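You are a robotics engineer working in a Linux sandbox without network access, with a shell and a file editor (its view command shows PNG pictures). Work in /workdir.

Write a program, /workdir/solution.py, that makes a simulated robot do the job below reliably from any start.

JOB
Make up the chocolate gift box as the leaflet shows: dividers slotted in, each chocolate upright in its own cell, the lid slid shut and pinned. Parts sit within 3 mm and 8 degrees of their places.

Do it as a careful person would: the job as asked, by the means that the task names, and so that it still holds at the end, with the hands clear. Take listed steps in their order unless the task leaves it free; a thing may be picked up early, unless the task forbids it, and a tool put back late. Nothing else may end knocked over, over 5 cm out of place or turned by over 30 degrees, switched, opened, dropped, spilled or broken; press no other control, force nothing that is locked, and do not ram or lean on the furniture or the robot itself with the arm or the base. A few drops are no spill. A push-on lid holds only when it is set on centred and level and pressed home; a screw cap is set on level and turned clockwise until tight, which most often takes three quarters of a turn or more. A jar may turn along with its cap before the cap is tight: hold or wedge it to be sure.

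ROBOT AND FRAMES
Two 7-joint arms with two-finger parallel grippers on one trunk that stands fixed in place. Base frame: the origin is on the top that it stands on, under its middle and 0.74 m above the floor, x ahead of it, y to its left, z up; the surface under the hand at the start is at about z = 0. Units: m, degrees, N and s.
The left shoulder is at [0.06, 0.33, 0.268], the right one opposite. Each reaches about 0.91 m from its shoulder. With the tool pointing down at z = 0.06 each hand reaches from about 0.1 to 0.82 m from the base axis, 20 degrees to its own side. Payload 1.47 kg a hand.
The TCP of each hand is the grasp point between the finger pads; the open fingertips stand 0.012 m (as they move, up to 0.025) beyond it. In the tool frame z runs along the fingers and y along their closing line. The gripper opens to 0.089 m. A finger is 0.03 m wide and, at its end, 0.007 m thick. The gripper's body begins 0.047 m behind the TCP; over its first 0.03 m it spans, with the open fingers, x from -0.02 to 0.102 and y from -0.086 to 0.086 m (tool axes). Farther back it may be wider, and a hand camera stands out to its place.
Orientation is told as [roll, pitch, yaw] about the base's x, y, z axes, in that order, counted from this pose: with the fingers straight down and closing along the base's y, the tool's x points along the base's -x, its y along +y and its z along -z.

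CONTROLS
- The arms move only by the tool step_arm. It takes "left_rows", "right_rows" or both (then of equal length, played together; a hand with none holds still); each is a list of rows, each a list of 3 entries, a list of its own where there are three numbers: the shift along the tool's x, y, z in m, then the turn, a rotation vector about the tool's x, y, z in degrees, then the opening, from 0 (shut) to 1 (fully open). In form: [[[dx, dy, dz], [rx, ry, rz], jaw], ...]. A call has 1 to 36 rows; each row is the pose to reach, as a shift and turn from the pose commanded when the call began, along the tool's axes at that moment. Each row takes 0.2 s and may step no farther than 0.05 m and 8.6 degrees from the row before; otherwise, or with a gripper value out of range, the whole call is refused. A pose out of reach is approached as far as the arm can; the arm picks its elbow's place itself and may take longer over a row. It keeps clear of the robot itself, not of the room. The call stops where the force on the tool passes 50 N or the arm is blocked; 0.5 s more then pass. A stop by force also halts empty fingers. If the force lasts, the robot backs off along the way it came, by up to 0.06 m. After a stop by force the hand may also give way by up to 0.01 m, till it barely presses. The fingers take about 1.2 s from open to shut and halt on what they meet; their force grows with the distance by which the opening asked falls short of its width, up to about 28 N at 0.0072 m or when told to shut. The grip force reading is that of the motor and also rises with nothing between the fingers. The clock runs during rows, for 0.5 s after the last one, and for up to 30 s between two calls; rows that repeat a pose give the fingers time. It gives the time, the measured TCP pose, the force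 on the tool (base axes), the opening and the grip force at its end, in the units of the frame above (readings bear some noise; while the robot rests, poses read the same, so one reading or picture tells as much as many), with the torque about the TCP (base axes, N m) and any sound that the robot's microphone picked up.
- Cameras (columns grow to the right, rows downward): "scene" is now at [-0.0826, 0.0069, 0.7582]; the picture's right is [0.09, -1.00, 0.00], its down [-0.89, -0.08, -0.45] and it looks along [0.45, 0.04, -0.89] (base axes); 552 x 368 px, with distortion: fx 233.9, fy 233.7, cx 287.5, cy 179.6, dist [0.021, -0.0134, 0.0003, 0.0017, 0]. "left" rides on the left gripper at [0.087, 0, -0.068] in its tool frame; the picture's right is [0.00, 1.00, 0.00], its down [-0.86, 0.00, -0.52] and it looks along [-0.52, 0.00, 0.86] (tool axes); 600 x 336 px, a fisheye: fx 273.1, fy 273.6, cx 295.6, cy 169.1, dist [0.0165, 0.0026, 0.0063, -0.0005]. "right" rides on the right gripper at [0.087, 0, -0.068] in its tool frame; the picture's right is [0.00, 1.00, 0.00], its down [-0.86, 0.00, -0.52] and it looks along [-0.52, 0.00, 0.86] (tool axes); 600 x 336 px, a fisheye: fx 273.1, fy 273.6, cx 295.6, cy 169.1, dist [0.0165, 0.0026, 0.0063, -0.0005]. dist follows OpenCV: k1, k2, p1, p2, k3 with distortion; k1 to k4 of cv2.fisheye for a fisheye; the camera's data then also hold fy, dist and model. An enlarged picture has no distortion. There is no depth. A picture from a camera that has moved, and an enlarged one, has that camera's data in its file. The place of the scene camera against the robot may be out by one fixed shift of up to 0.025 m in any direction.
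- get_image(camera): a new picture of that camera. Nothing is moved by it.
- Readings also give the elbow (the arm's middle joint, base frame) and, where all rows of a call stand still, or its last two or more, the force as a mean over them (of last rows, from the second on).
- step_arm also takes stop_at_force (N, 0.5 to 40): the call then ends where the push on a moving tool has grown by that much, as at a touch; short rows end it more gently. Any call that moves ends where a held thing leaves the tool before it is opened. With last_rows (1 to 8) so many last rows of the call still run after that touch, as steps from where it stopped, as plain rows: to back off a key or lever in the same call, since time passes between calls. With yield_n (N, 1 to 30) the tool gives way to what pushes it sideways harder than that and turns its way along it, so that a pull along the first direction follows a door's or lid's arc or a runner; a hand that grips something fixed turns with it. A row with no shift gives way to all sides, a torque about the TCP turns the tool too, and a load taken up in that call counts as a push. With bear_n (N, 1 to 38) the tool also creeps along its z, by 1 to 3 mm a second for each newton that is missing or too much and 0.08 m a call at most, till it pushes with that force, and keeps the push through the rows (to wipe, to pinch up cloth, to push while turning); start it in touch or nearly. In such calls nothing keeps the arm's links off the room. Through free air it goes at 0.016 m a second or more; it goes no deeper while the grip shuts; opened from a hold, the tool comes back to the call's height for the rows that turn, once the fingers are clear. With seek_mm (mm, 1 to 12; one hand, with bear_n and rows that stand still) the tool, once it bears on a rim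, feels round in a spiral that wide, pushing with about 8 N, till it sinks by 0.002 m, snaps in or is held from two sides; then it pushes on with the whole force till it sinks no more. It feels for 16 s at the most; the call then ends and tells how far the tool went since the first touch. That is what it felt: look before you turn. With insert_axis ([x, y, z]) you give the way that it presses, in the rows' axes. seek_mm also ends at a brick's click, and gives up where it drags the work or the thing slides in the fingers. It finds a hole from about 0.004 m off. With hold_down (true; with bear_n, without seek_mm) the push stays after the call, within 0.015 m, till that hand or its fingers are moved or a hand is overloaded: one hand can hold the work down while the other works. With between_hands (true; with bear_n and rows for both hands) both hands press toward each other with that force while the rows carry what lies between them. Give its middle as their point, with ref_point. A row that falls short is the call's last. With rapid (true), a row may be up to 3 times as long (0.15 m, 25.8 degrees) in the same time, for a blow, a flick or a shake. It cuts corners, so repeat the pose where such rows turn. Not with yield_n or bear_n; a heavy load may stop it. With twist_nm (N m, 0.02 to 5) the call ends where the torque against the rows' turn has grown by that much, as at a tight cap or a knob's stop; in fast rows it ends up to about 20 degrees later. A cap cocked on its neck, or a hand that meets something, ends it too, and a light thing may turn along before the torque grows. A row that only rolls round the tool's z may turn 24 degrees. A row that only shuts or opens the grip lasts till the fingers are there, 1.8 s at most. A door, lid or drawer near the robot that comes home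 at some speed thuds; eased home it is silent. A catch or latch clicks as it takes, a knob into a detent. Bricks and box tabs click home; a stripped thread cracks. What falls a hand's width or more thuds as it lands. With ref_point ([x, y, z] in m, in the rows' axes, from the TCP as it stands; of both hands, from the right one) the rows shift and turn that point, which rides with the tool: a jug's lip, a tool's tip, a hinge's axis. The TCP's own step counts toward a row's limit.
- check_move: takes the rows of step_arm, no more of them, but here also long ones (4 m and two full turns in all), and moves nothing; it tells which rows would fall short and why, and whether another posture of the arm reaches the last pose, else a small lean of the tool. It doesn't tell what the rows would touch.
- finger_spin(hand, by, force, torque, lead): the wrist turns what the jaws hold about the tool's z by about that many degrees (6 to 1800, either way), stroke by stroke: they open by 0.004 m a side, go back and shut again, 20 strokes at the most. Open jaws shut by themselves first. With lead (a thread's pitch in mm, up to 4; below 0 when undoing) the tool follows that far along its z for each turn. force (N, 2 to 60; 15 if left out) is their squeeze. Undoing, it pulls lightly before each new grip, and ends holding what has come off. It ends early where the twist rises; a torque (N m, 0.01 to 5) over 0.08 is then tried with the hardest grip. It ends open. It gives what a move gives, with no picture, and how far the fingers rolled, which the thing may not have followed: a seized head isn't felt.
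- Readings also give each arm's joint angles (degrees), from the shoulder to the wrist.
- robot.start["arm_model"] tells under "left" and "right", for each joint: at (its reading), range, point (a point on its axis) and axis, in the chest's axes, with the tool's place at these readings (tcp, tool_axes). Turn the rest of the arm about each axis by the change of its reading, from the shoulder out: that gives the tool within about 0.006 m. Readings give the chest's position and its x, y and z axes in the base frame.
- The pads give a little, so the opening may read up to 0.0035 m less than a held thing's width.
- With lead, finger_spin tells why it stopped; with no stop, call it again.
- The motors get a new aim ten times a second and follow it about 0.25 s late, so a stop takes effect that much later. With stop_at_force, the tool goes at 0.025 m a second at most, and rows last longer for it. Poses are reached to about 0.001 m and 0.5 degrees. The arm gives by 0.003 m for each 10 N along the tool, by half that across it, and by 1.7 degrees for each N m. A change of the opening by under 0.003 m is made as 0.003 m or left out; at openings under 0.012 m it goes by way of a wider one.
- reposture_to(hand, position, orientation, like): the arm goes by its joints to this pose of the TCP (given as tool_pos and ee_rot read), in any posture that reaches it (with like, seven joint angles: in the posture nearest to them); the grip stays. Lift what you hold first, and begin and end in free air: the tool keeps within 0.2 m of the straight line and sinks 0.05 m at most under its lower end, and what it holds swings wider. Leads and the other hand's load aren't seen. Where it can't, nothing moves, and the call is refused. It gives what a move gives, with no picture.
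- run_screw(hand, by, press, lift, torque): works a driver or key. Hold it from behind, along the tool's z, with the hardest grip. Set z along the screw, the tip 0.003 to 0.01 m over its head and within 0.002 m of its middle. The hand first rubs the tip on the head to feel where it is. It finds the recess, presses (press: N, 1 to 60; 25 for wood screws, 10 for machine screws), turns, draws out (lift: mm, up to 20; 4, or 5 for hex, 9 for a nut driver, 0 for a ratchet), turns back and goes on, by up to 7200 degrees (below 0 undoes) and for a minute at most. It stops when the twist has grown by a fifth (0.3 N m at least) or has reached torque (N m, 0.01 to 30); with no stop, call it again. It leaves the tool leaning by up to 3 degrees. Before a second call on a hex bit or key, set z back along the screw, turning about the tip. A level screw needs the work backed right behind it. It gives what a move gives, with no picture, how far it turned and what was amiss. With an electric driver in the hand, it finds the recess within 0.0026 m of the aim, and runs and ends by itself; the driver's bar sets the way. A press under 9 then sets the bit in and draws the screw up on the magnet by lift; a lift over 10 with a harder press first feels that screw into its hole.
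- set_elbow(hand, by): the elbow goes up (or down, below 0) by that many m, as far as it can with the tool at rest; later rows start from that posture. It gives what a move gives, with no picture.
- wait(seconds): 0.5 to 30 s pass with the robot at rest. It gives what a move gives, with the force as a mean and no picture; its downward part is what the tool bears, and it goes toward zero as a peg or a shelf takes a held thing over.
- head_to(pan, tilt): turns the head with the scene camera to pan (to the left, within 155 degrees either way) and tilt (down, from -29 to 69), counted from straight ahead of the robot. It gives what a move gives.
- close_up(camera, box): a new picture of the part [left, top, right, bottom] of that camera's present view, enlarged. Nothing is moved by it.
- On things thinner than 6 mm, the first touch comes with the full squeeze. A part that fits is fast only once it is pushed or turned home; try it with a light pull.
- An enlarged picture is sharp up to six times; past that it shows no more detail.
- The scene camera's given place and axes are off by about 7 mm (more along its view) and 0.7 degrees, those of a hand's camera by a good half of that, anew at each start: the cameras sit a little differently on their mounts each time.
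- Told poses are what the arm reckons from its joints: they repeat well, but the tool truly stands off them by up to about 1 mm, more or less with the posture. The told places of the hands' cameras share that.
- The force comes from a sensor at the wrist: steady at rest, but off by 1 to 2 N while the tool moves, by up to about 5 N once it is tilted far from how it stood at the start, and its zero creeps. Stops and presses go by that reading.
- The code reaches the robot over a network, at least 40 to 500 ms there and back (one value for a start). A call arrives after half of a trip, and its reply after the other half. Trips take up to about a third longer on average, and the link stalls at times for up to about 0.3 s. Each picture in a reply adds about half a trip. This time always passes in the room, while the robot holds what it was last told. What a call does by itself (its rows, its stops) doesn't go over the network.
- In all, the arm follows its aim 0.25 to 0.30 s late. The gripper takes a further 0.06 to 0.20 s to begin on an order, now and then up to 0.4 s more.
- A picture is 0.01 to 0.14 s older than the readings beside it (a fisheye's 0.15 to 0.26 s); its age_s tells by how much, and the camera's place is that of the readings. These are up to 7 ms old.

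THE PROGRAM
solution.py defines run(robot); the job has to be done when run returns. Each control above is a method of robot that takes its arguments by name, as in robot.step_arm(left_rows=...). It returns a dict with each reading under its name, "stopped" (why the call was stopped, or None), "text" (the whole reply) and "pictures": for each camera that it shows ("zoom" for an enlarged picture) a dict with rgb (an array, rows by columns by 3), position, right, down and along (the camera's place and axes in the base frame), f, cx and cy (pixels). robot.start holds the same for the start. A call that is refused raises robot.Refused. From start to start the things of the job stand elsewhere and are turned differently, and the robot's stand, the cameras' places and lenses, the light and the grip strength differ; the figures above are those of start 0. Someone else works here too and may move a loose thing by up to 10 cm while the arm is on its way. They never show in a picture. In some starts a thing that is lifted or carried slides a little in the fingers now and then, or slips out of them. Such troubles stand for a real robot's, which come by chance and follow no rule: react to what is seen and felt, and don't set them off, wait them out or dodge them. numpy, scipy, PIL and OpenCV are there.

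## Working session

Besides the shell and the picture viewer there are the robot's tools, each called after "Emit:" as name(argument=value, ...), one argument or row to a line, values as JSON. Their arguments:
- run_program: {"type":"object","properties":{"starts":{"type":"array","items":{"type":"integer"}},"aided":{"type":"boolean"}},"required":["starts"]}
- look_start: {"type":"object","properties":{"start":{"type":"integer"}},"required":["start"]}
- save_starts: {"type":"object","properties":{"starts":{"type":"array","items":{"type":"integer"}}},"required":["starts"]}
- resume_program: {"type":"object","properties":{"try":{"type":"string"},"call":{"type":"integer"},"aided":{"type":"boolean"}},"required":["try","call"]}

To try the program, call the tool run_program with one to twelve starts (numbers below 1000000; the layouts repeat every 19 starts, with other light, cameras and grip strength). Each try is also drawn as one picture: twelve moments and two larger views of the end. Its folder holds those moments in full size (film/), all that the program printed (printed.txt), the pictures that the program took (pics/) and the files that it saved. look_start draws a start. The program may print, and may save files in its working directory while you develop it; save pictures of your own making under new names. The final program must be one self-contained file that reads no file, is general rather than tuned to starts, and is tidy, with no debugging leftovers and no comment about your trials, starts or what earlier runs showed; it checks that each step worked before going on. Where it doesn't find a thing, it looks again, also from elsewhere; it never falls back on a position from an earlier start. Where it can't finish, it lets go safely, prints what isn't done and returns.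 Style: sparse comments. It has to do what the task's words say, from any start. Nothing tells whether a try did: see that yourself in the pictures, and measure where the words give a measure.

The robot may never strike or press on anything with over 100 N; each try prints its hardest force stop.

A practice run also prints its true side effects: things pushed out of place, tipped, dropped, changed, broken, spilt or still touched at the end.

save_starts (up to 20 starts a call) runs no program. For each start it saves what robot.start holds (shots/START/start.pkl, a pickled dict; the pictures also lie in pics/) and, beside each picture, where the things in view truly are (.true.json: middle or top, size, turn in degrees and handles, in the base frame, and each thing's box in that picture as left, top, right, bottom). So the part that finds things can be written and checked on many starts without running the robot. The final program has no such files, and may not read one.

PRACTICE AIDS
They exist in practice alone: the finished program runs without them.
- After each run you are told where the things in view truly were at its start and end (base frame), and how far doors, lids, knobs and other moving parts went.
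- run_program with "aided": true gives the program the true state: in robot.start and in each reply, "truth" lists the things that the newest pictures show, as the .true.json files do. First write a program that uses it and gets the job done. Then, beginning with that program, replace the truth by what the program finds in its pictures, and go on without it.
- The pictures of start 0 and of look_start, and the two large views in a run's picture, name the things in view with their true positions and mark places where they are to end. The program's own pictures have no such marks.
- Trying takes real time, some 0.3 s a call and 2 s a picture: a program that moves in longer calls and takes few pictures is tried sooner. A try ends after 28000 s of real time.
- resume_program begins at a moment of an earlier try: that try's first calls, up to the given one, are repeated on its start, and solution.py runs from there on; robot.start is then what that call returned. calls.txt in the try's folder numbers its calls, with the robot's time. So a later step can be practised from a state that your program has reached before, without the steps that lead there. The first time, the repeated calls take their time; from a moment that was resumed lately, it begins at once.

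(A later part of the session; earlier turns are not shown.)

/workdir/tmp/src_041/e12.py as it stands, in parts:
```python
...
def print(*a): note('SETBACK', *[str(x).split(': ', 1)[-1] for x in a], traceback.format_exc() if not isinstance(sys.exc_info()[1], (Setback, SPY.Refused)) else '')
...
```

View /workdir/tmp/o.png

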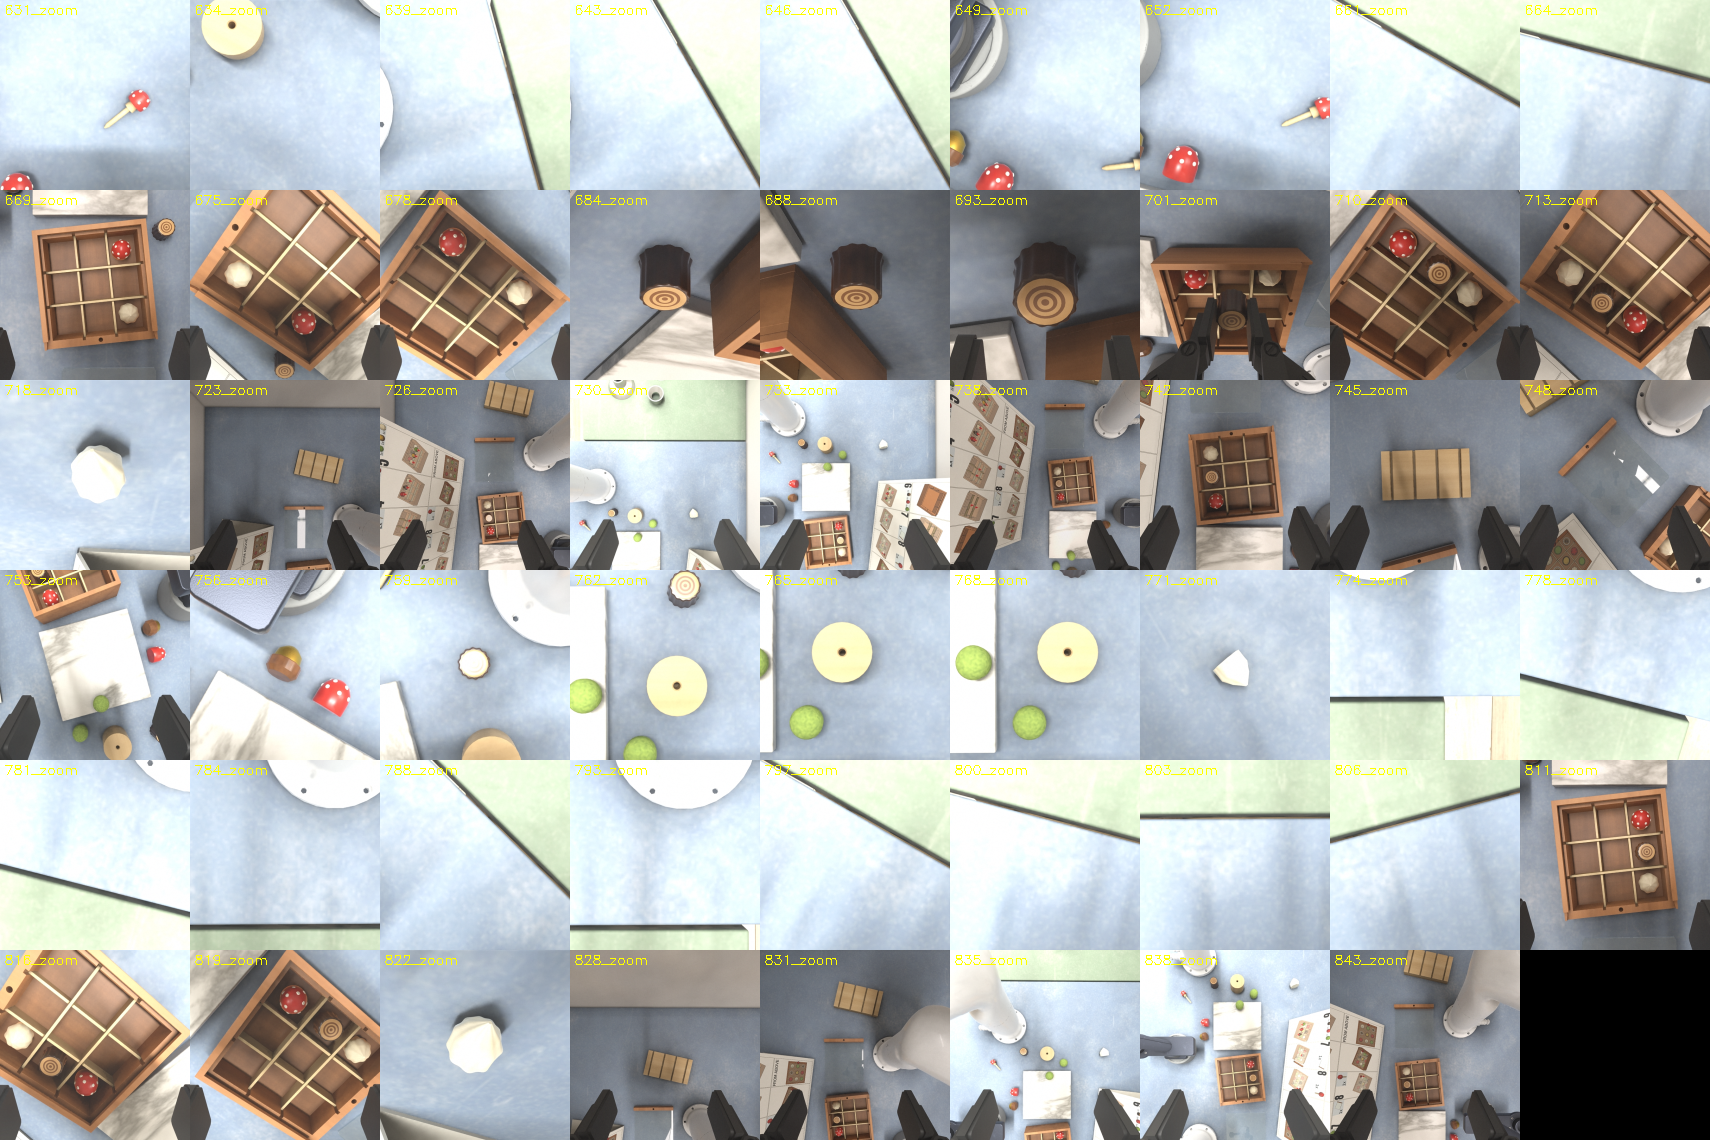

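```bash
cd /workdir && cat src/30_vision.py
```

```text
# ---------------------------------------------------------------- pictures

TABLE_TINT = np.array([-0.09, -0.12])


def sample(image, pixels):
    return cv2.remap(image, pixels.astype(np.float32), None, cv2.INTER_LINEAR, borderMode=cv2.BORDER_REPLICATE)


def raw_tones(image):
    red, green, blue = np.moveaxis(image, -1, 0)
    return np.stack([red - green, green - blue, green], -1)


def table_tint(views):
    """The tint of the table, the bluest large surface, as one camera shows it."""
    tones = np.concatenate([raw_tones(view.image[::4, ::4]).reshape(-1, 3) for view in views])
    tints = tones[tones[:, 2] > np.percentile(tones[:, 2], 20), :2]
    low, high = np.percentile(tints.sum(1), (10, 45))
    return np.median(tints[(tints.sum(1) > low) & (tints.sum(1) < high)], 0)


def coloured(tones, colours):
    values = heading(tones), norm(tones[..., :2]), tones[..., 2]
    return np.any([np.all([(v >= low) & (v <= high) for v, (low, high) in zip(values, COLOURS[name])], 0)
                   for name in colours.split()], 0)


def with_grain(grain, directions):
    angle = 2 * np.radians(heading(directions))
    return grain[..., 0] * np.cos(angle) + grain[..., 1] * np.sin(angle)


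def screens_of(things):
    return [(thing.T, thing.shape.blocks) for thing in things]


class View:
    """An enlarged picture from a hand's camera."""

    def __init__(self, hand, picture):
        self.hand, self.q = hand, hand.q
        fingers = hand_blocks(hand.opening) + [[-MM], [MM]]
        self.screens = [(hand.T, fingers[fingers[:, 0, 0] < 0.05])]
        self.told = camera_pose(picture)
        self.f, self.centre = picture["f"], np.array([picture["cx"], picture["cy"]])
        self.image = cv2.GaussianBlur(np.log(np.asarray(picture["rgb"], np.float32) + 4), (0, 0), 0.8)
        self.size = np.array(self.image.shape[1::-1])
        self.locate()

    def locate(self):
        self.T = self.hand.error(self.q) @ self.told @ self.hand.mount
        return self.T

    @property
    def eye(self):
        return self.T[:3, 3]

    def project(self, points):
        local = apply(inv(self.T), points)
        return local[..., :2] / np.maximum(local[..., 2:], MM) * self.f + self.centre

    def rays(self, pixels):
        flat = (pixels - self.centre) / self.f
        return unit(np.concatenate([flat, np.ones_like(flat[..., :1])], -1) @ self.T[:3, :3].T)

    def tones(self):
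        """Red and yellow tint and lightness of each pixel; not a number where the hand is in the way."""
        tones = raw_tones(self.image)
        tones[..., :2] += TABLE_TINT - self.hand.table_tint
        tones[(self.image.max(2) > math.log(253)) & (self.image.min(2) > math.log(225)), :2] = 0
        grid = np.stack(np.meshgrid(*[np.arange(2, n, 5.0) for n in self.size]), -1)
        seen = self.sees(self.eye + 0.2 * self.rays(grid.reshape(-1, 2))).reshape(grid.shape[:2])
        seen = cv2.resize(cv2.erode(np.uint8(seen), None), self.size, interpolation=cv2.INTER_NEAREST) > 0
        tones[~seen] = np.nan
        table = coloured(tones, "table")
        tones[..., 2] -= np.median(tones[table if table.mean() > 0.1 else seen, 2])
        return tones

    def sees(self, points, screens=()):
        """Which points are in the picture and not behind the hand or one of the screens (pose and blocks)."""
        pixels = self.project(points)
        seen = ((pixels > 4) & (pixels < self.size - 5)).all(1)
        for T, blocks in [*self.screens, *screens]:
            seen[seen] = ~blocked(apply(inv(T), points[seen]), apply(inv(T), self.eye), blocks)
        return seen

    def shows(self, colours, points):
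        return coloured(sample(self.tones, self.project(points)[None])[0], colours)

    def covered(self, things, margin):
        """The pixels that these things take up."""
        mask = np.zeros(self.image.shape[:2], np.uint8)
        for thing in things:
            width = max(1, round(2 * margin * self.f / norm(thing.T[:3, 3] - self.eye)))
            for hull in thing.shape.hulls:
                corners = np.minimum(apply(thing.T, hull), (np.inf, np.inf, 0.8 * self.eye[2]))
                if (apply(inv(self.T), corners)[:, 2] > 0.01).all():
                    outline = cv2.convexHull(np.int32(self.project(corners)))
                    cv2.polylines(cv2.fillConvexPoly(mask, outline, 1), [outline], True, 1, width)
        return mask > 0

    def grain(self):
        """The edge at each pixel, as a vector of at most unit length at twice its angle."""
        down, right = np.gradient(self.image, axis=(0, 1))
        edge = ((right + 1j * down) ** 2).sum(2)
        return -np.dstack([edge.real, edge.imag]) / (abs(edge)[..., None] + 0.025 ** 2)

    def nearest_edges(self, points, directions, reach):
        """For points on a model's edges: the planes of sight through the picture's edges nearby, in the camera's axes."""
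        pixels = self.project(points)
        along = unit(self.project(points + 0.1 * MM * directions) - pixels)
        across = along[:, ::-1] * [-1, 1]
        radius = np.maximum(2, reach * self.f / norm(points - self.eye))[:, None]
        steps = np.arange(-math.ceil(radius.max()) - 2, radius.max() + 2.5, 0.5)
        line = pixels[:, None] + steps[:, None] * across[:, None]
        profile = np.mean([sample(self.image, line + k * along[:, None]) for k in (-2, 0, 2)], 0)
        slope, steps = norm(profile[:, 2:] - profile[:, :-2]), steps[2:-2]
        before, here, after = slope[:, :-2], slope[:, 1:-1], slope[:, 2:]
        peak = (here >= before) & (here >= after) & (here > 0.03) & (abs(steps) <= radius)
        score = peak * np.minimum(here, 0.12) * np.exp(-(steps / radius) ** 2)
        at = np.arange(len(points)), score.argmax(1)
        fine = (before[at] - after[at]) / np.minimum(before[at] - 2 * here[at] + after[at], -1e-6)
        found = pixels + (steps[at[1]] + np.clip(fine / 4, -0.5, 0.5))[:, None] * across
        return unit(np.cross(self.rays(found), self.rays(found + along))) @ self.T[:3, :3], score[at] > 0


def fit_edges(views, shape, T, spread, reach=3 * MM, screens=()):
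    """The pose near T that lays the shape's edges on those of the pictures, and the share of them that is found.

    spread is the doubt in T along and about its axes.
    """
    x = np.zeros(6)

    def placed(x):
        return nudged(T, x * spread)

    def misses(x):
        P = placed(x)
        return np.concatenate([(apply(inv(view.T) @ P, points) * normals).sum(1) for view, points, normals in matches])

    for reach in np.geomspace(reach, 0.5 * MM, 7):
        P, matches, expected = placed(x), [], 0
        for view in views:
            points, directions = shape.edges(apply(inv(P), view.eye))
            seen = view.sees(apply(P, points), screens)
            if seen.any():
                normals, found = view.nearest_edges(apply(P, points[seen]), directions[seen] @ P[:3, :3].T, reach)
                matches.append((view, points[seen][found], normals[found]))
                expected += seen.sum()
        if not matches:
            return T, 0.0
        miss = misses(x)
        J = np.array([misses(x + 1e-3 * step) - miss for step in np.eye(len(x))]).T / 1e-3
        for _ in range(4):
            weight = 1 / (1 + (3 * miss / reach) ** 2) / (0.5 * MM) ** 2
            x = x - np.linalg.solve(J.T @ (J * weight[:, None]) + np.eye(len(x)), J.T @ (weight * miss) + x)
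            miss = misses(x)
    return placed(x), float(np.sum(abs(miss) < 0.4 * MM) / expected)


class Mosaic:
    """A level plane at height z as it looks from above, pieced together from pictures."""

    def __init__(self, views, z, low, high, cell, without=()):
        self.cell = cell
        self.points = np.stack(np.meshgrid(*map(np.arange, low[:2], high[:2], [cell] * 2), [z], indexing="ij"), -1)[:, :, 0]
        self.tones = np.full(self.points.shape, np.nan, np.float32)
        least = np.full(self.points.shape[:2], np.inf)
        for view in views:
            tones = np.where(view.covered(without, 4 * MM)[..., None], np.nan, view.tones)
            tones = sample(tones, view.project(self.points))
            coarseness = norm(self.points - view.eye) / view.f
            better = (coarseness < least) & np.isfinite(tones[..., 0])
            self.tones[better], least[better] = tones[better], coarseness[better]

    def erase(self, middle, radius):
        self.tones[norm((self.points - middle)[..., :2]) < radius] = np.nan

    def best_match(self, patches, yaws=(0,)):
        """The level pose at which the patches fit best, and how well (1 for a perfect patch)."""
        half = math.ceil(max(norm(abs(corners).max(0) + rim) for _, corners, rim, *_ in patches) / self.cell)
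        around = np.moveaxis(np.mgrid[-half:half + 1, -half:half + 1], 0, -1) * self.cell
        masks = {colours: np.float32(coloured(self.tones, colours)) for colours, *_ in patches}

        def area(local, low, high):
            return np.clip(np.minimum(local - low, high - local) / self.cell + 0.5, 0, 1).prod(-1)

        best = None, -np.inf
        for yaw in yaws:
            local = around @ rot(yaw * Z)[:2, :2]
            kernels = dict.fromkeys(masks, 0)
            for colours, (low, high), rim, weight, band in patches:
                whole = area(local, low, high)
                inside, ring = whole - area(local, low + band, high - band), area(local, low - rim, high + rim) - whole
                kernels[colours] += weight * (inside / inside.sum() - ring / max(ring.sum(), 1))
            score = sum(cv2.filter2D(masks[name], -1, kernels[name], borderType=cv2.BORDER_CONSTANT) for name in masks)
            if score.max() > best[1]:
                best = flat_pose(*self.points.reshape(-1, 3)[score.argmax(), :2], yaw), score.max()
        return best
```

```bash
cd /workdir && cat src/60_handle.py && grep -n "def hands_for" -A8 src/40_plan.py && grep -n "def look" -A32 src/40_plan.py && grep -n "def picture" -A16 src/20_arm.py
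```

```text
# ---------------------------------------------------------------- handling things

HOVER = 0.05
HEADINGS = np.arange(0, 360, 20)
NEARLY = (2 * MM, 2 * MM, 1.5 * MM, 0.5, 0.5, 1)
PINCHED = (MM, 0.7 * MM, MM, 0.3, 0.5, 0.5)
STANDING = (2 * MM, 2 * MM, 0.1 * MM, 0.2, 0.05, 1)


def moved_with(T, old, new):
    return new @ inv(old) @ T


class Grips:
    """Tool poses in a thing's frame with a point of it between the fingers: aside from their middle, at a depth from the tips."""

    def __init__(self, point, width, yaws, leans=(0,), asides=(0,), depths=(0,)):
        turns = np.array([pose(point, tool_axes(yaw, lean)) for yaw in yaws for lean in leans])
        slides = np.array([pose((-aside * MM, 0, depth * MM - fingertip(width))) for aside in asides for depth in depths])
        self.poses, self.width = (turns[:, None] @ slides).reshape(-1, 4, 4), width
        self.yaw, self.lean, self.aside, self.depth = np.array(list(itertools.product(yaws, leans, asides, depths)), float).T
        self.costs, self.hand = np.zeros(len(self.poses)), None


def plain_grips(thing, yaws=range(0, 360, 10), depths=(5, 2)):
    """Grips from above on a round thing, whichever way it lies; first the deep and narrow ones."""
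    for depth, width in itertools.product(depths, 2 * thing.shape.radius + np.array([1, 5]) * MM):
        grips = Grips((0, 0, 0), width, yaws, range(-30, 46, 15), (0, -5, 5, -9, 9, -12, 12), (depth,))
        grips.poses = inv(thing.T) @ pose(thing.T[:3, 3] if thing.kind is PIN else thing.middle) @ grips.poses
        points = abs(carried(np.linalg.inv(grips.poses), thing.shape.points))
        needed = 2 * np.where(points[..., 0] < 15 * MM, points[..., 1], 0).max(1)
        grips.costs = abs(grips.lean) / 30 + abs(grips.aside) / 5 + np.minimum(abs(needed - width) / MM, 8)
        grips.costs[abs(grips.poses[:, 2, 1]) > (0.8 if thing.kind is PIN else 1)] = np.inf
        yield grips


class Handler(Finder):
    """Takes things up and puts them down."""

    def refit(self, views, thing, spread=NEARLY, screens=(), reach=3 * MM, shifts=((0, 0, 0),), least=0.45):
        fits = [fit_edges(views, thing.shape, thing.T @ pose(shift), spread, reach, screens) for shift in shifts]
        T, share = max(fits, key=lambda fit: fit[1] - 10 * norm(offset(thing.T, fit[0])[:3]))
        note("refit", thing.kind.name, mm(inv(thing.T) @ T), round(share, 2))
        if share < least:
            raise Setback(f"the {thing.kind.name} is not where it should be")
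        thing.T = T

    def crowding(self, poses, gap, without=()):
        """A cost for how near the open hand comes to other things at these poses."""
        costs = np.full(len(poses), np.inf)
        free = np.flatnonzero((poses[:, 2, 2] < -0.4) & (abs(poses[:, 2, 1]) < 0.55))
        for margin, cost in ((1.5 * MM, 4), (4 * MM, 1.5), (9 * MM, 0)):
            free = free[self.hand_clear(poses[free], gap, margin, MM, without)]
            costs[free] = cost + 6 * abs(poses[free, 2, 1])
        return costs

    def approach(self, thing, grips, play, later=()):
        """Takes an open hand above the thing; returns the hand and the grip that it is to take.

        With that grip the hand can take the thing to a pose out of each of the later sets.
        """
        poses, gap = thing.T @ grips.poses, grips.width + play
        costs = grips.costs + self.crowding(poses, gap, [thing])

        def go(hand):
            usable = np.isfinite(costs) & (grips.hand in (None, hand))
            for places in later:
                goals = (np.reshape(places, (-1, 1, 4, 4)) @ grips.poses[usable]).reshape(-1, 4, 4)
                fine = (self.postures(hand, goals)[:, 3] < 177) & self.hand_clear(goals, gap, 8 * MM, 0, self.room.things)
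                usable[usable] = fine.reshape(len(places), -1).any(0)
            return hand, self.reach(hand, poses, np.where(usable, costs, np.inf), HOVER, gap)

        hand, k = self.with_either_hand(thing, go)
        hand.rest()
        note("approach", thing.kind.name, hand.side, *[v[k % len(v)] for v in (grips.yaw, grips.lean, grips.aside, grips.depth)], "cost %.1f" % costs[k])
        return hand, grips.poses[k]

    def sight(self, hand, thing):
        """Corrects a thing's place on the table by a picture from the hand that is about to take it."""
        seen = Thing(thing.kind, thing.T)
        view = hand.picture_of(thing.middle, 0.12 if thing is self.box else 0.04)
        if view.sees(apply(thing.T, thing.shape.points), self.screens(thing)).mean() < 0.3:
            return
        self.refit([view], seen, (2 * MM, 2 * MM, 2 * MM, 1, 1, 0.01), self.screens(thing), least=0.4)
        line, change = seen.T[:3, 3] - view.eye, seen.T[:3, 3] - thing.T[:3, 3]
        thing.T = shifted(thing.T, change - line * change[2] / line[2])
        check(thing)

    def lower(self, hand, goal, last=0.015, force=2.5):
        """Goes down to the goal, feeling its way over the last part; returns how much is left."""
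        if hand.aim[2, 3] > goal[2, 3] + last + MM:
            hand.move(raised(goal, last), step=0.015)
        hand.move(goal, step=0.003, stop_at_force=force)
        left = hand.T[2, 3] - goal[2, 3] if hand.stopped else 0.0
        if left > 1.5 * MM:
            self.snags.append(hand.T)
        return left

    def pinch(self, hand, thing, grip, width, squeeze):
        if self.lower(hand, thing.T @ grip, 0.03) > 1.5 * MM:
            raise Setback(f"the fingers met something beside the {thing.kind.name}")
        gap = hand.gap
        for more in (0, 4 * MM, 8 * MM):
            hand.jaws(max(0.0, width - squeeze - more), dwell=4)
            if hand.opening > hand.gap + 2 * MM:
                break
        note("grasp", thing.kind.name, round(width, 4), hand.opening, hand.squeeze, hand.force)
        if not hand.gap + 1.2 * MM < hand.opening < width + 4 * MM:
            hand.jaws(gap, dwell=3)
            raise Setback(f"the fingers missed the {thing.kind.name}")

    def grasp(self, hand, thing, grip, width, squeeze):
        self.pinch(hand, thing, grip, width, squeeze)
        hand.taken_at = hand.T
        hand.load = Thing(thing.kind, shifted(inv(grip), offset(hand.T, thing.T @ grip)[:3] * (1, 0, 1)))
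        self.room.forget([thing])
        self.lift(hand)
        # What lay against something tall is drawn away from it.
        ways = (far * toward(angle) for far in np.arange(0, 0.09, 0.01) for angle in HEADINGS)
        way = next((way for way in ways if self.free_to_go(hand, shifted(hand.aim, way)[None], 9 * MM)[0]), np.zeros(3))
        if way.any():
            note("DRAW CLEAR", way * 1e3)
            hand.move(shifted(hand.aim, way), step=0.005, stop_at_force=5)
            hand.taken_at = shifted(hand.taken_at, way)

    def lift(self, hand):
        rise = np.nan_to_num(self.way_out(hand.aim[None], hand.opening, HOVER)[0], posinf=HOVER)
        if hand.move(raised(hand.aim, 0.01), raised(hand.aim, rise), step=0.015):
            raise Setback(f"the {hand.side} hand was stopped as it rose")

    def let_go(self, hand, by):
        hand.load = None
        hand.jaws(hand.opening + by, dwell=3)
        self.lift(hand)

    def unload(self, hand):
        """Lowers the load straight down till it rests on something, and lets go."""
        hand.move(shifted(hand.aim, -hand.aim[2, 3] * Z), step=0.002, stop_at_force=2.5)
        self.let_go(hand, 10 * MM)

    def put_back(self, hand):
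        self.reach(hand, [hand.taken_at], above=HOVER)
        self.lower(hand, hand.taken_at, 0.025)
        self.let_go(hand, 10 * MM)

    def hand_over(self, giver, grip):
        """Passes a divider to the other hand, which takes it by this grip; returns that hand."""
        taker, kind = self.other(giver), giver.load.kind
        places = np.array([pose(point, rot(yaw * Z) @ rot(roll * X)) for point in grid((300, 360), (-150, 0, 150), (170, 220))
                           for yaw in range(0, 360, 20) for roll in range(0, 360, 45)])
        gives, takes = places @ inv(giver.load.T), places @ grip
        costs = -5 * norm(places[:, :2, 3] - self.box.T[:2, 3])
        for hand, poses in ((giver, gives), (taker, takes)):
            inward = -poses[:, 1, 2] * np.sign(hand.chain.shoulder[1])
            costs += np.where((inward > 0.5) & (poses[:, 2, 2] < 0.1), -10 * inward, np.inf)
            costs[np.isfinite(costs)] += np.nan_to_num(abs(self.postures(hand, poses[np.isfinite(costs)])[:, 2]) / 30, nan=np.inf)
        self.reach(giver, gives, costs)
        goal, back = giver.T @ giver.load.T @ grip, pose(-0.13 * Z)
        self.reach(taker, [goal @ back], gap=0.025)
        try:
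            if taker.move(goal, step=0.005, stop_at_force=5):
                raise Setback("the hands cannot come together")
            taker.jaws(0, dwell=4)
            note("handover", taker.opening, taker.force, giver.opening, giver.force, mm(goal))
            if taker.opening < 1.2 * MM:
                raise Setback(f"the {taker.side} hand missed the {kind.name}")
            giver.load, taker.load = None, Thing(kind, inv(grip))
            giver.jaws(0.04, dwell=3)
            giver.move(giver.aim @ back, step=0.02)
        finally:
            taker.move(goal @ back, step=0.02)
        return taker

    def push(self, hand, start, way, yaws, force):
        """Sets the shut fingers' tips at start and pushes along the way, till the force is reached."""
        poses = Grips(start, 0, yaws).poses
        goal = poses[self.reach(hand, poses, above=HOVER, gap=0)]
        if self.lower(hand, goal, 0.03) == 0 or way[2] < 0:
            hand.move(shifted(goal, way), step=0.002, stop_at_force=force)
        hand.move(shifted(hand.aim, -3 * MM * unit(way)))
        self.lift(hand)

    def stroke(self, thing, way, yaw):
        """Draws a thing along with the shut fingers pressed on its top."""
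        points = apply(thing.T, thing.shape.points)
        top = np.r_[thing.middle[:2], points[norm((points - thing.middle)[:, :2]) < 0.02, 2].max()]
        poses = np.concatenate([Grips(top, 0, (yaw, yaw + 180)).poses @ pose(by)
                                for by in grid(range(-10, 11, 2), range(-8, 9, 2))])
        costs = self.crowding(poses, 0, [thing]) + norm(poses[:, :2, 3] - (top - way / 4)[:2]) / MM
        hand, k = self.with_either_hand(thing, lambda hand: (hand, self.reach(hand, poses, costs, HOVER, 0)))
        hand.move(shifted(poses[k], 0.011 * Z), step=0.015)
        hand.move(shifted(poses[k], -4 * MM * Z), step=0.003, stop_at_force=1.5)
        hand.move(shifted(hand.aim, -MM * Z), shifted(hand.aim, way - MM * Z), step=0.002, stop_at_force=10)
        note("STROKE", way * 1e3, hand.force, (hand.T[2, 3] - poses[k][2, 3]) * 1e3)
        self.lift(hand)

    def drag(self, thing, grips, place, squeeze):
        """Draws a thing over the table to a place."""
        grips.costs += self.crowding(place @ grips.poses, grips.width + 9 * MM, [thing])
        hand, grip = self.approach(thing, grips, 9 * MM, [[place]])
        self.sight(hand, thing)
        self.pinch(hand, thing, grip, grips.width, squeeze)
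        hand.move(place @ grip, step=0.003, stop_at_force=8)
        note("DRAGGED", thing.kind.name, mm(thing.T), mm(place), hand.force, hand.opening)
        thing.T = hand.T @ inv(grip)
        self.let_go(hand, 9 * MM)

    def draw_out(self, thing):
        """Draws a round thing by its top to where there is more room for the fingers."""
        foot = np.r_[thing.middle[:2], apply(thing.T, thing.shape.points)[:, 2].min() + 4 * MM]

        def tightness(way):
            points = foot + np.linspace(way / 4, way, 4)
            return sum(np.sum(self.room.headroom(points, radius, [thing]) < 0) / radius ** 2
                       for radius in (0.012, 0.02, 0.03, 0.045))

        for way in sorted((0.04 * toward(angle) for angle in HEADINGS), key=tightness)[:5]:
            for grips in plain_grips(thing, heading(way) + np.array([70, 90, 110, 250, 270, 290]), (-1, -4, -7)):
                with contextlib.suppress(NoWay):
                    return self.drag(thing, grips, shifted(thing.T, way), 4.5 * MM)
        raise Setback(f"there is no room for the fingers beside the {thing.kind.name}")

    def free_spots(self, hand, radius):
        """Places on the bare table with room around them, where the hand works easily."""
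        room = self.room
        spots = np.array([(x, y, MM) for x in np.arange(0.14, room.high[0] - 0.05, 0.02)
                          for y in np.arange(room.low[1] + 0.1, room.high[1] - 0.1, 0.02)])
        spots = spots[room.headroom(spots, radius) > 0]
        costs = abs(norm((spots - hand.chain.shoulder)[:, :2]) - 0.36) + 0.3 * norm(spots - self.box.middle)
        costs += 0.1 * (room.headroom(spots, radius + 0.025) < 0) + 0.15 * (room.headroom(spots + 0.1 * Z, radius + 0.09) < 0)
        picks = []
        while len(picks) < 6 and np.isfinite(costs).any():
            picks.append(spots[costs.argmin()] * (1, 1, 0))
            costs[norm(spots - picks[-1]) < 0.06] = np.inf
        if not picks:
            raise NoWay("there is no free spot on the table")
        return picks

    def awkwardness(self, spot):
        """For a thing that lies at the spot with its top to each of the headings: how hard it is to take from that side."""
        poses = np.array([pose(spot + 0.03 * Z, tool_axes(side, 48)) for side in HEADINGS])
        easy = np.any([self.postures(hand, poses)[:, 3] < 172 for hand in self.hands], 0) & self.hand_clear(poses, 0.04, above=MM)
        return ndimage.convolve1d(1.0 - easy, (0.5, 1, 2, 1, 0.5), mode="wrap")

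    def set_down(self, hand, tilt_cost=lambda tilt: 0):
        """Puts a thing on a free spot, at the tilt that costs least and so that it is easy to take again."""
        load, poses, costs = hand.load, [], []
        for lean in range(-40, 66, 5):
            held = Thing(load.kind, pose(axes=tool_axes(0, lean)) @ load.T)
            foot = np.r_[held.middle[:2], apply(held.T, held.shape.points)[:, 2].min()]
            for drop in (0.3, 2, 4, 6, 9, 12):
                poses.append(pose(drop * MM * Z - foot, tool_axes(0, lean)))
                costs.append(tilt_cost(held.tilt) + drop / 3 + abs(lean) / 40 + 100 * abs(held.T[2, 0]) * (load.kind in DIVIDERS))
        spots = self.free_spots(hand, 0.08 if load.kind in DIVIDERS else 0.045)
        places = np.array([flat_pose(*spot[:2], yaw) for spot in spots for yaw in HEADINGS])
        poses = (places.reshape(-1, 1, 4, 4) @ poses).reshape(-1, 4, 4)
        costs = np.add.outer(np.arange(len(places)) / 60, costs).ravel() + self.crowding(poses, hand.opening + 12 * MM)
        tops = (poses[:, :3, :3] @ load.T[:3, 2]).reshape(len(spots), -1, 3)
        costs += np.concatenate([(abs(top[:, 2]) < 0.6) * np.interp(heading(top), HEADINGS, self.awkwardness(spot), period=360)
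                                 for spot, top in zip(spots, tops)])
        goal = poses[self.reach(hand, poses, costs, HOVER)]
        self.lower(hand, goal, 0.03, 2)
        thing = Thing(load.kind, hand.T @ load.T)
        note("set down", mm(thing.T)[:3], "tilt %.0f" % thing.tilt, "drop %.1f" % (apply(thing.T, thing.shape.points)[:, 2].min() * 1e3))
        self.let_go(hand, 12 * MM)
        self.room.things.append(thing)
        return thing

    def take_round(self, thing, choices):
        """Takes up a chocolate or the pin, by the first of the choices of grips that allows it; returns the hand, or None."""
        for grips in choices:
            with contextlib.suppress(NoWay):
                hand, grip = self.approach(thing, grips, 9 * MM)
                self.sight(hand, thing)
                width = min(grips.width, np.ptp(thing.shape.points @ grip[:3, 1]))
                self.grasp(hand, thing, grip, width, 6 * MM)
                return hand
        return None

    def take_upright(self, thing, final_grips, other_grips, tilt_cost):
        """Takes up a round thing by one of its final grips, first setting it down anew for as long as none is possible."""
        for _ in range(6):
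            self.with_either_hand(thing, lambda hand: self.inspect(hand, thing))
            if hand := self.take_round(thing, final_grips(thing)):
                return hand
            if hand := self.take_round(thing, other_grips(thing)):
                thing = self.set_down(hand, tilt_cost)
            else:
                self.draw_out(thing)
        raise Setback(f"the {thing.kind.name} cannot be taken upright")
79:    def hands_for(self, point):
80-        """Both hands, first the one that works more easily at this point."""
81-        def effort(hand):
82-            past_mast = norm(np.linspace(hand.chain.shoulder, point)[:, :2]).min() < min(0.13, norm(point[:2]) - 0.01)
83-            return abs(norm((point - hand.chain.shoulder)[:2]) - 0.35) + 0.15 * past_mast
84-
85-        return sorted(self.hands, key=effort)
86-
87-    def hand_clear(self, poses, gap, margin=12 * MM, above=12 * MM, without=()):
226:    def look(self, hand, target, radius, distance, slants=(0,), cost=lambda eye, side: 0):
227-        """A picture of all within radius of the target, at one of the slants from the vertical."""
228-        poses, costs = [], []
229-        for (rank, slant), side, extra in itertools.product(enumerate(slants), range(0, 360, 15), (0, 0.05)):
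230-            poses.append(hand.chain.looking_at(target, distance + extra, side, slant))
231-            costs.append(rank + 20 * extra + cost((poses[-1] @ hand.chain.camera)[:3, 3], side))
232-        self.reach(hand, poses, np.array(costs), gap=FULL_OPENING)
233-        hand.rest()
234-        return hand.picture_of(target, radius)
184:    def picture(self, direction=Z, spread=35.0):
185-        """An enlarged picture of all within spread degrees of a direction in the camera's axes."""
186-        lens = self.robot.start["pictures"][self.side]
187-        height, width = np.shape(lens["rgb"])[:2]
188-        middle = np.array([lens["cx"], lens["cy"]]) + lens["f"] * math.radians(angle_between(direction, Z)) * unit(direction[:2])
189-        half = np.array([max(50, lens["f"] * math.radians(spread)), 5])
190-        box = np.clip([middle - half, middle + half], 0, (width - 1, height - 1)).round().astype(int)
191-        return View(self, self.robot.close_up(camera=self.side, box=box.ravel().tolist())["pictures"]["zoom"])
192-
193:    def picture_of(self, target, radius):
194-        direction = apply(inv(self.T @ self.chain.camera @ self.mount), target)
195-        return self.picture(direction, math.degrees(math.atan2(radius, norm(direction))))
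```

```bash
cd /workdir && cat > tmp/expo.py <<'E'
import glob,cv2,numpy as np,re
rows={}
for d in sorted(glob.glob('runs/0[2-4]*_start*')):
    fs=sorted(glob.glob(d+'/pics/*_zoom.png'),key=lambda f:int(f.split('/')[-1].split('_')[0]))
    if len(fs)<40: continue
    n=int(d.split('start')[1])
    out=[]
    for s in ('right','left'):
        f=glob.glob(d+f'/pics/000_{s}.png')
        im=cv2.imread(f[0])[:220,120:480].reshape(-1,3).astype(float)
        out.append((np.percentile(im.max(1),50),(im.max(1)>250).mean()))
    z=[]
    for f in (fs[0],fs[2]):
        im=cv2.imread(f)[:400].reshape(-1,3).astype(float)
        z.append((np.percentile(im.max(1),50),(im.max(1)>250).mean()))
    rows[n]=(d,out,z)
L=[]
for n,(d,o,z) in rows.items():
    for s,a,b in zip('RL',o,z): L.append((b[0],b[1],a[0],a[1],s,n,d))
L.sort()
print(len(L))
for l in L[:6]+L[-16:]: print('%.0f %.2f | %.0f %.2f'%l[:4],*l[4:])
print(np.percentile([l[0] for l in L],[5,25,50,75,95]))
for n in (718,822):
    im=cv2.imread(f'runs/042_start270/pics/{n}_zoom.png')[:,:,::-1]
    print(im[300,200:400:15].tolist(), im[100,100], im[500,500])
E
python3 tmp/expo.py; ls shots | tr '\n' ' '
```

```text
266
95 0.00 | 94 0.00 R 212 runs/034_start212
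100 0.00 | 92 0.00 R 240 runs/040_start240
100 0.00 | 95 0.00 R 99 runs/031_start99
102 0.00 | 90 0.00 R 777001 runs/042_start777001
103 0.00 | 104 0.00 R 12 runs/023_start12
104 0.00 | 101 0.00 R 246 runs/040_start246
177 0.02 | 171 0.05 L 67 runs/027_start67
178 0.03 | 128 0.00 L 12 runs/023_start12
180 0.01 | 140 0.00 L 205 runs/039_start205
181 0.11 | 141 0.01 L 31 runs/035_start31
182 0.00 | 160 0.03 L 155 runs/031_start155
182 0.04 | 158 0.03 L 211 runs/034_start211
183 0.03 | 139 0.00 L 48 runs/026_start48
185 0.00 | 144 0.00 L 136 runs/031_start136
186 0.05 | 162 0.03 L 237 runs/038_start237
189 0.06 | 145 0.01 L 65 runs/027_start65
190 0.03 | 136 0.00 L 183 runs/032_start183
192 0.06 | 166 0.04 L 14 runs/021_start14
195 0.07 | 142 0.00 L 266 runs/042_start266
197 0.06 | 170 0.04 L 257 runs/041_start257
204 0.06 | 188 0.05 L 34 runs/035_start34
240 0.36 | 194 0.13 L 270 runs/042_start270
[110.   126.   140.   155.75 179.5 ]
[[216, 230, 244], [207, 224, 241], [255, 255, 255], [253, 254, 254], [255, 255, 255], [253, 253, 253], [255, 255, 254], [255, 255, 255], [255, 255, 254], [254, 254, 237], [255, 255, 243], [254, 255, 246], [255, 255, 236], [199, 211, 223]] [218 231 242] [196 215 234]
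[[185, 198, 213], [255, 255, 235], [255, 255, 228], [253, 253, 242], [253, 254, 254], [254, 255, 255], [253, 253, 251], [253, 254, 254], [255, 255, 244], [255, 255, 246], [254, 254, 225], [255, 247, 211], [233, 223, 197], [169, 183, 200]] [187 198 208] [172 185 204]
0 1 10 1000 11 12 13 14 15 16 17 18 19 2 22 3 4 41 5 54321 6 7 8 9 
```

```bash
cd /workdir && grep -n "loose(\|take_upright\|inspect(\|outline_near" src/[0-9]*.py && grep -n "def pack_chocolate" -A34 src/70_job.py && cat ed.py build.sh src/e9.py && grep -n "class Setback" -B1 -A8 src/10_head.py && grep -n "def best_of" -A3 src/*.py
```

```text
src/35_round.py:69:def outline_near(view, kind, near, radius=0.035):
src/50_find.py:178:    def inspect(self, hand, thing, slants=(55, 45, 30, 15)):
src/50_find.py:192:            outlines.append(outline_near(views[-1], thing.kind, middle))
src/60_handle.py:280:    def take_upright(self, thing, final_grips, other_grips, tilt_cost):
src/60_handle.py:283:            self.with_either_hand(thing, lambda hand: self.inspect(hand, thing))
src/70_job.py:77:    def loose(self, kind):
src/70_job.py:166:        rack = self.loose(RACK)
src/70_job.py:177:        room, hand, rack = self.room, rack_view.hand, self.loose(RACK)
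src/70_job.py:314:        hand = self.take_upright(self.loose(kind), lambda thing: self.packing_grips(thing, place), righting_grips,
src/70_job.py:355:        lid = self.loose(LID)
src/70_job.py:442:        hand = self.take_upright(self.loose(PIN), lambda pin: [grips], plain_grips, lambda tilt: abs(tilt - 78) / 5)
src/70_job.py:485:    def work_loose(self, stray, packed):
src/70_job.py:519:                self.work_loose(stray, packed)
312:    def pack_chocolate(self, kind, place):
313-        steady = math.degrees(math.atan2(kind.shape.r[0], WAIST)) - 12
314-        hand = self.take_upright(self.loose(kind), lambda thing: self.packing_grips(thing, place), righting_grips,
315-                                 lambda tilt: tilt / 5 if tilt < steady else 12 + abs(tilt - 100) / 10)
316-        poses, costs = self.cell_poses(place, hand.load.T, hand.opening)
317-        goal = poses[self.reach(hand, self.box.T @ poses, costs, HOVER)]
318-        hand.rest()
319-        self.sight_load(hand, [hand.picture(np.array([0, 0.05, 1]), 33)], (2 * MM, 2 * MM, 0.7 * MM, 2, 2, 0.01))
320-        # It is aimed a hair toward the box's middle, where it is easier to get at.
321-        miss = (0.99 * place - goal @ hand.load.T)[:3, 3] * (1, 1, 0) + MISPLACE()
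322-        goals = np.array([shifted(goal, share * miss) for share in np.linspace(1, 0, 6)])
323-        goal = goals[np.minimum(wall_clearance(goals, hand.opening + 2 * MM), 0.3 * MM).argmax()]
324-        note("  miss", miss * 1e3, "clear", wall_clearance(goal[None], hand.opening + 2 * MM) * 1e3)
325-        left = self.lower(hand, self.box.T @ goal, 0.035, 2)
326-        note("  left", round(left * 1e3, 1), mm(inv(self.box.T @ place) @ hand.T @ hand.load.T)[:3])
327-        if left > 5 * MM:
328-            raise Setback(f"the {kind.name} does not go into its cell")
329-        self.let_go(hand, 2 * MM)
330-        return hand
331-
332-    def centre_chocolate(self, hand, thing, place):
333-        """Draws a chocolate by its top to the middle of its cell."""
334-        z = TIP_LEVEL - place[2, 3]
335-        grips = Grips(z * Z, 2 * np.interp(z, thing.shape.z, thing.shape.r), range(0, 360, 15), (0,), range(-10, 11, 2))
336-        miss = (inv(self.box.T) @ thing.T - place)[:3, 3] * (1, 1, 0)
337-        poses, gap = shifted(place, miss) @ grips.poses, grips.width + 3 * MM
338-        if wall_clearance(poses, gap).max() < MM:
339-            self.stroke(thing, -1.5 * self.box.T[:3, :3] @ miss, heading(self.box.T[:3, 0]))
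340-            return
341-        costs = 2 * self.tightness(poses, gap, 2 * MM) + self.tightness(place @ grips.poses, gap, 2 * MM) + (grips.aside / 8) ** 2
342-        k = self.reach(hand, self.box.T @ poses, costs - 2 * abs(poses[:, :3, 1] @ unit(miss)), HOVER, gap)
343-        if self.lower(hand, self.box.T @ poses[k], 0.025, 2) < 3 * MM:
344-            hand.jaws(grips.width - 6 * MM, dwell=3)
345-            note("pinch", thing.kind.name, grips.aside[k], miss @ poses[k][:3, :3] * 1e3, round(grips.width, 4), hand.opening, hand.squeeze, hand.force)
346-            hand.move(self.box.T @ place @ grips.poses[k], step=MM)
def sub(f,*pairs):
    f='/workdir/src/'+f; s=open(f).read()
    for a,b in zip(pairs[::2],pairs[1::2]):
        assert s.count(a)==1,(s.count(a),a); s=s.replace(a,b)
    open(f,'w').write(s)
def span(f,a,b,new):
    f='/workdir/src/'+f; s=open(f).read(); i=s.index(a); j=s.index(b,i) if b else len(s); open(f,'w').write(s[:i]+new+s[j:])
#!/bin/bash
# build.sh [exp.py ...]: concatenates the parts (and experiment overrides) into solution.py
cd /workdir; : > solution.py; first=1
for f in src/[0-9][0-9]_*.py "$@"; do [ $first = 1 ] || printf '\n\n' >> solution.py; first=0; cat $f >> solution.py; done
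python3 -m py_compile solution.py && wc -l solution.py
cat src/[0-9][0-9]_*.py > lib.py
import os, traceback
def print(*a): note('SETBACK', *[str(x).split(': ', 1)[-1] for x in a], traceback.format_exc() if not isinstance(sys.exc_info()[1], (Setback, SPY.Refused)) else '')
import sys
def run(robot):
    key = round(robot.start['left_tool_pos'][0], 4)
    job = Job(Spy(robot)); note(os.getcwd(), robot.start['left_tool_pos'])
    try:
        if key in SUBSETS:
            STEPS[:] = [STEPS[k] for k in SUBSETS[key]]; Job.look_twice = lambda s: None
            all(job.take_step(k) for k in range(len(STEPS)))
        else: job.work()
        job.withdraw()
    except Exception: note('CRASH', traceback.format_exc())
    note('end', 'NOT DONE' if job.lacking() else 'done', len(job.done))
19-
20:class Setback(Exception):
21-    """A step did not work; it may be tried again."""
22-
23-
24-class NoWay(Setback):
25-    """A hand cannot get to where it is wanted."""
26-
27-
28-# ---------------------------------------------------------------- geometry
src/10_head.py:118:def best_of(pairs):
src/10_head.py-119-    return max(pairs, key=lambda pair: pair[1])
src/10_head.py-120-
src/10_head.py-121-
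```

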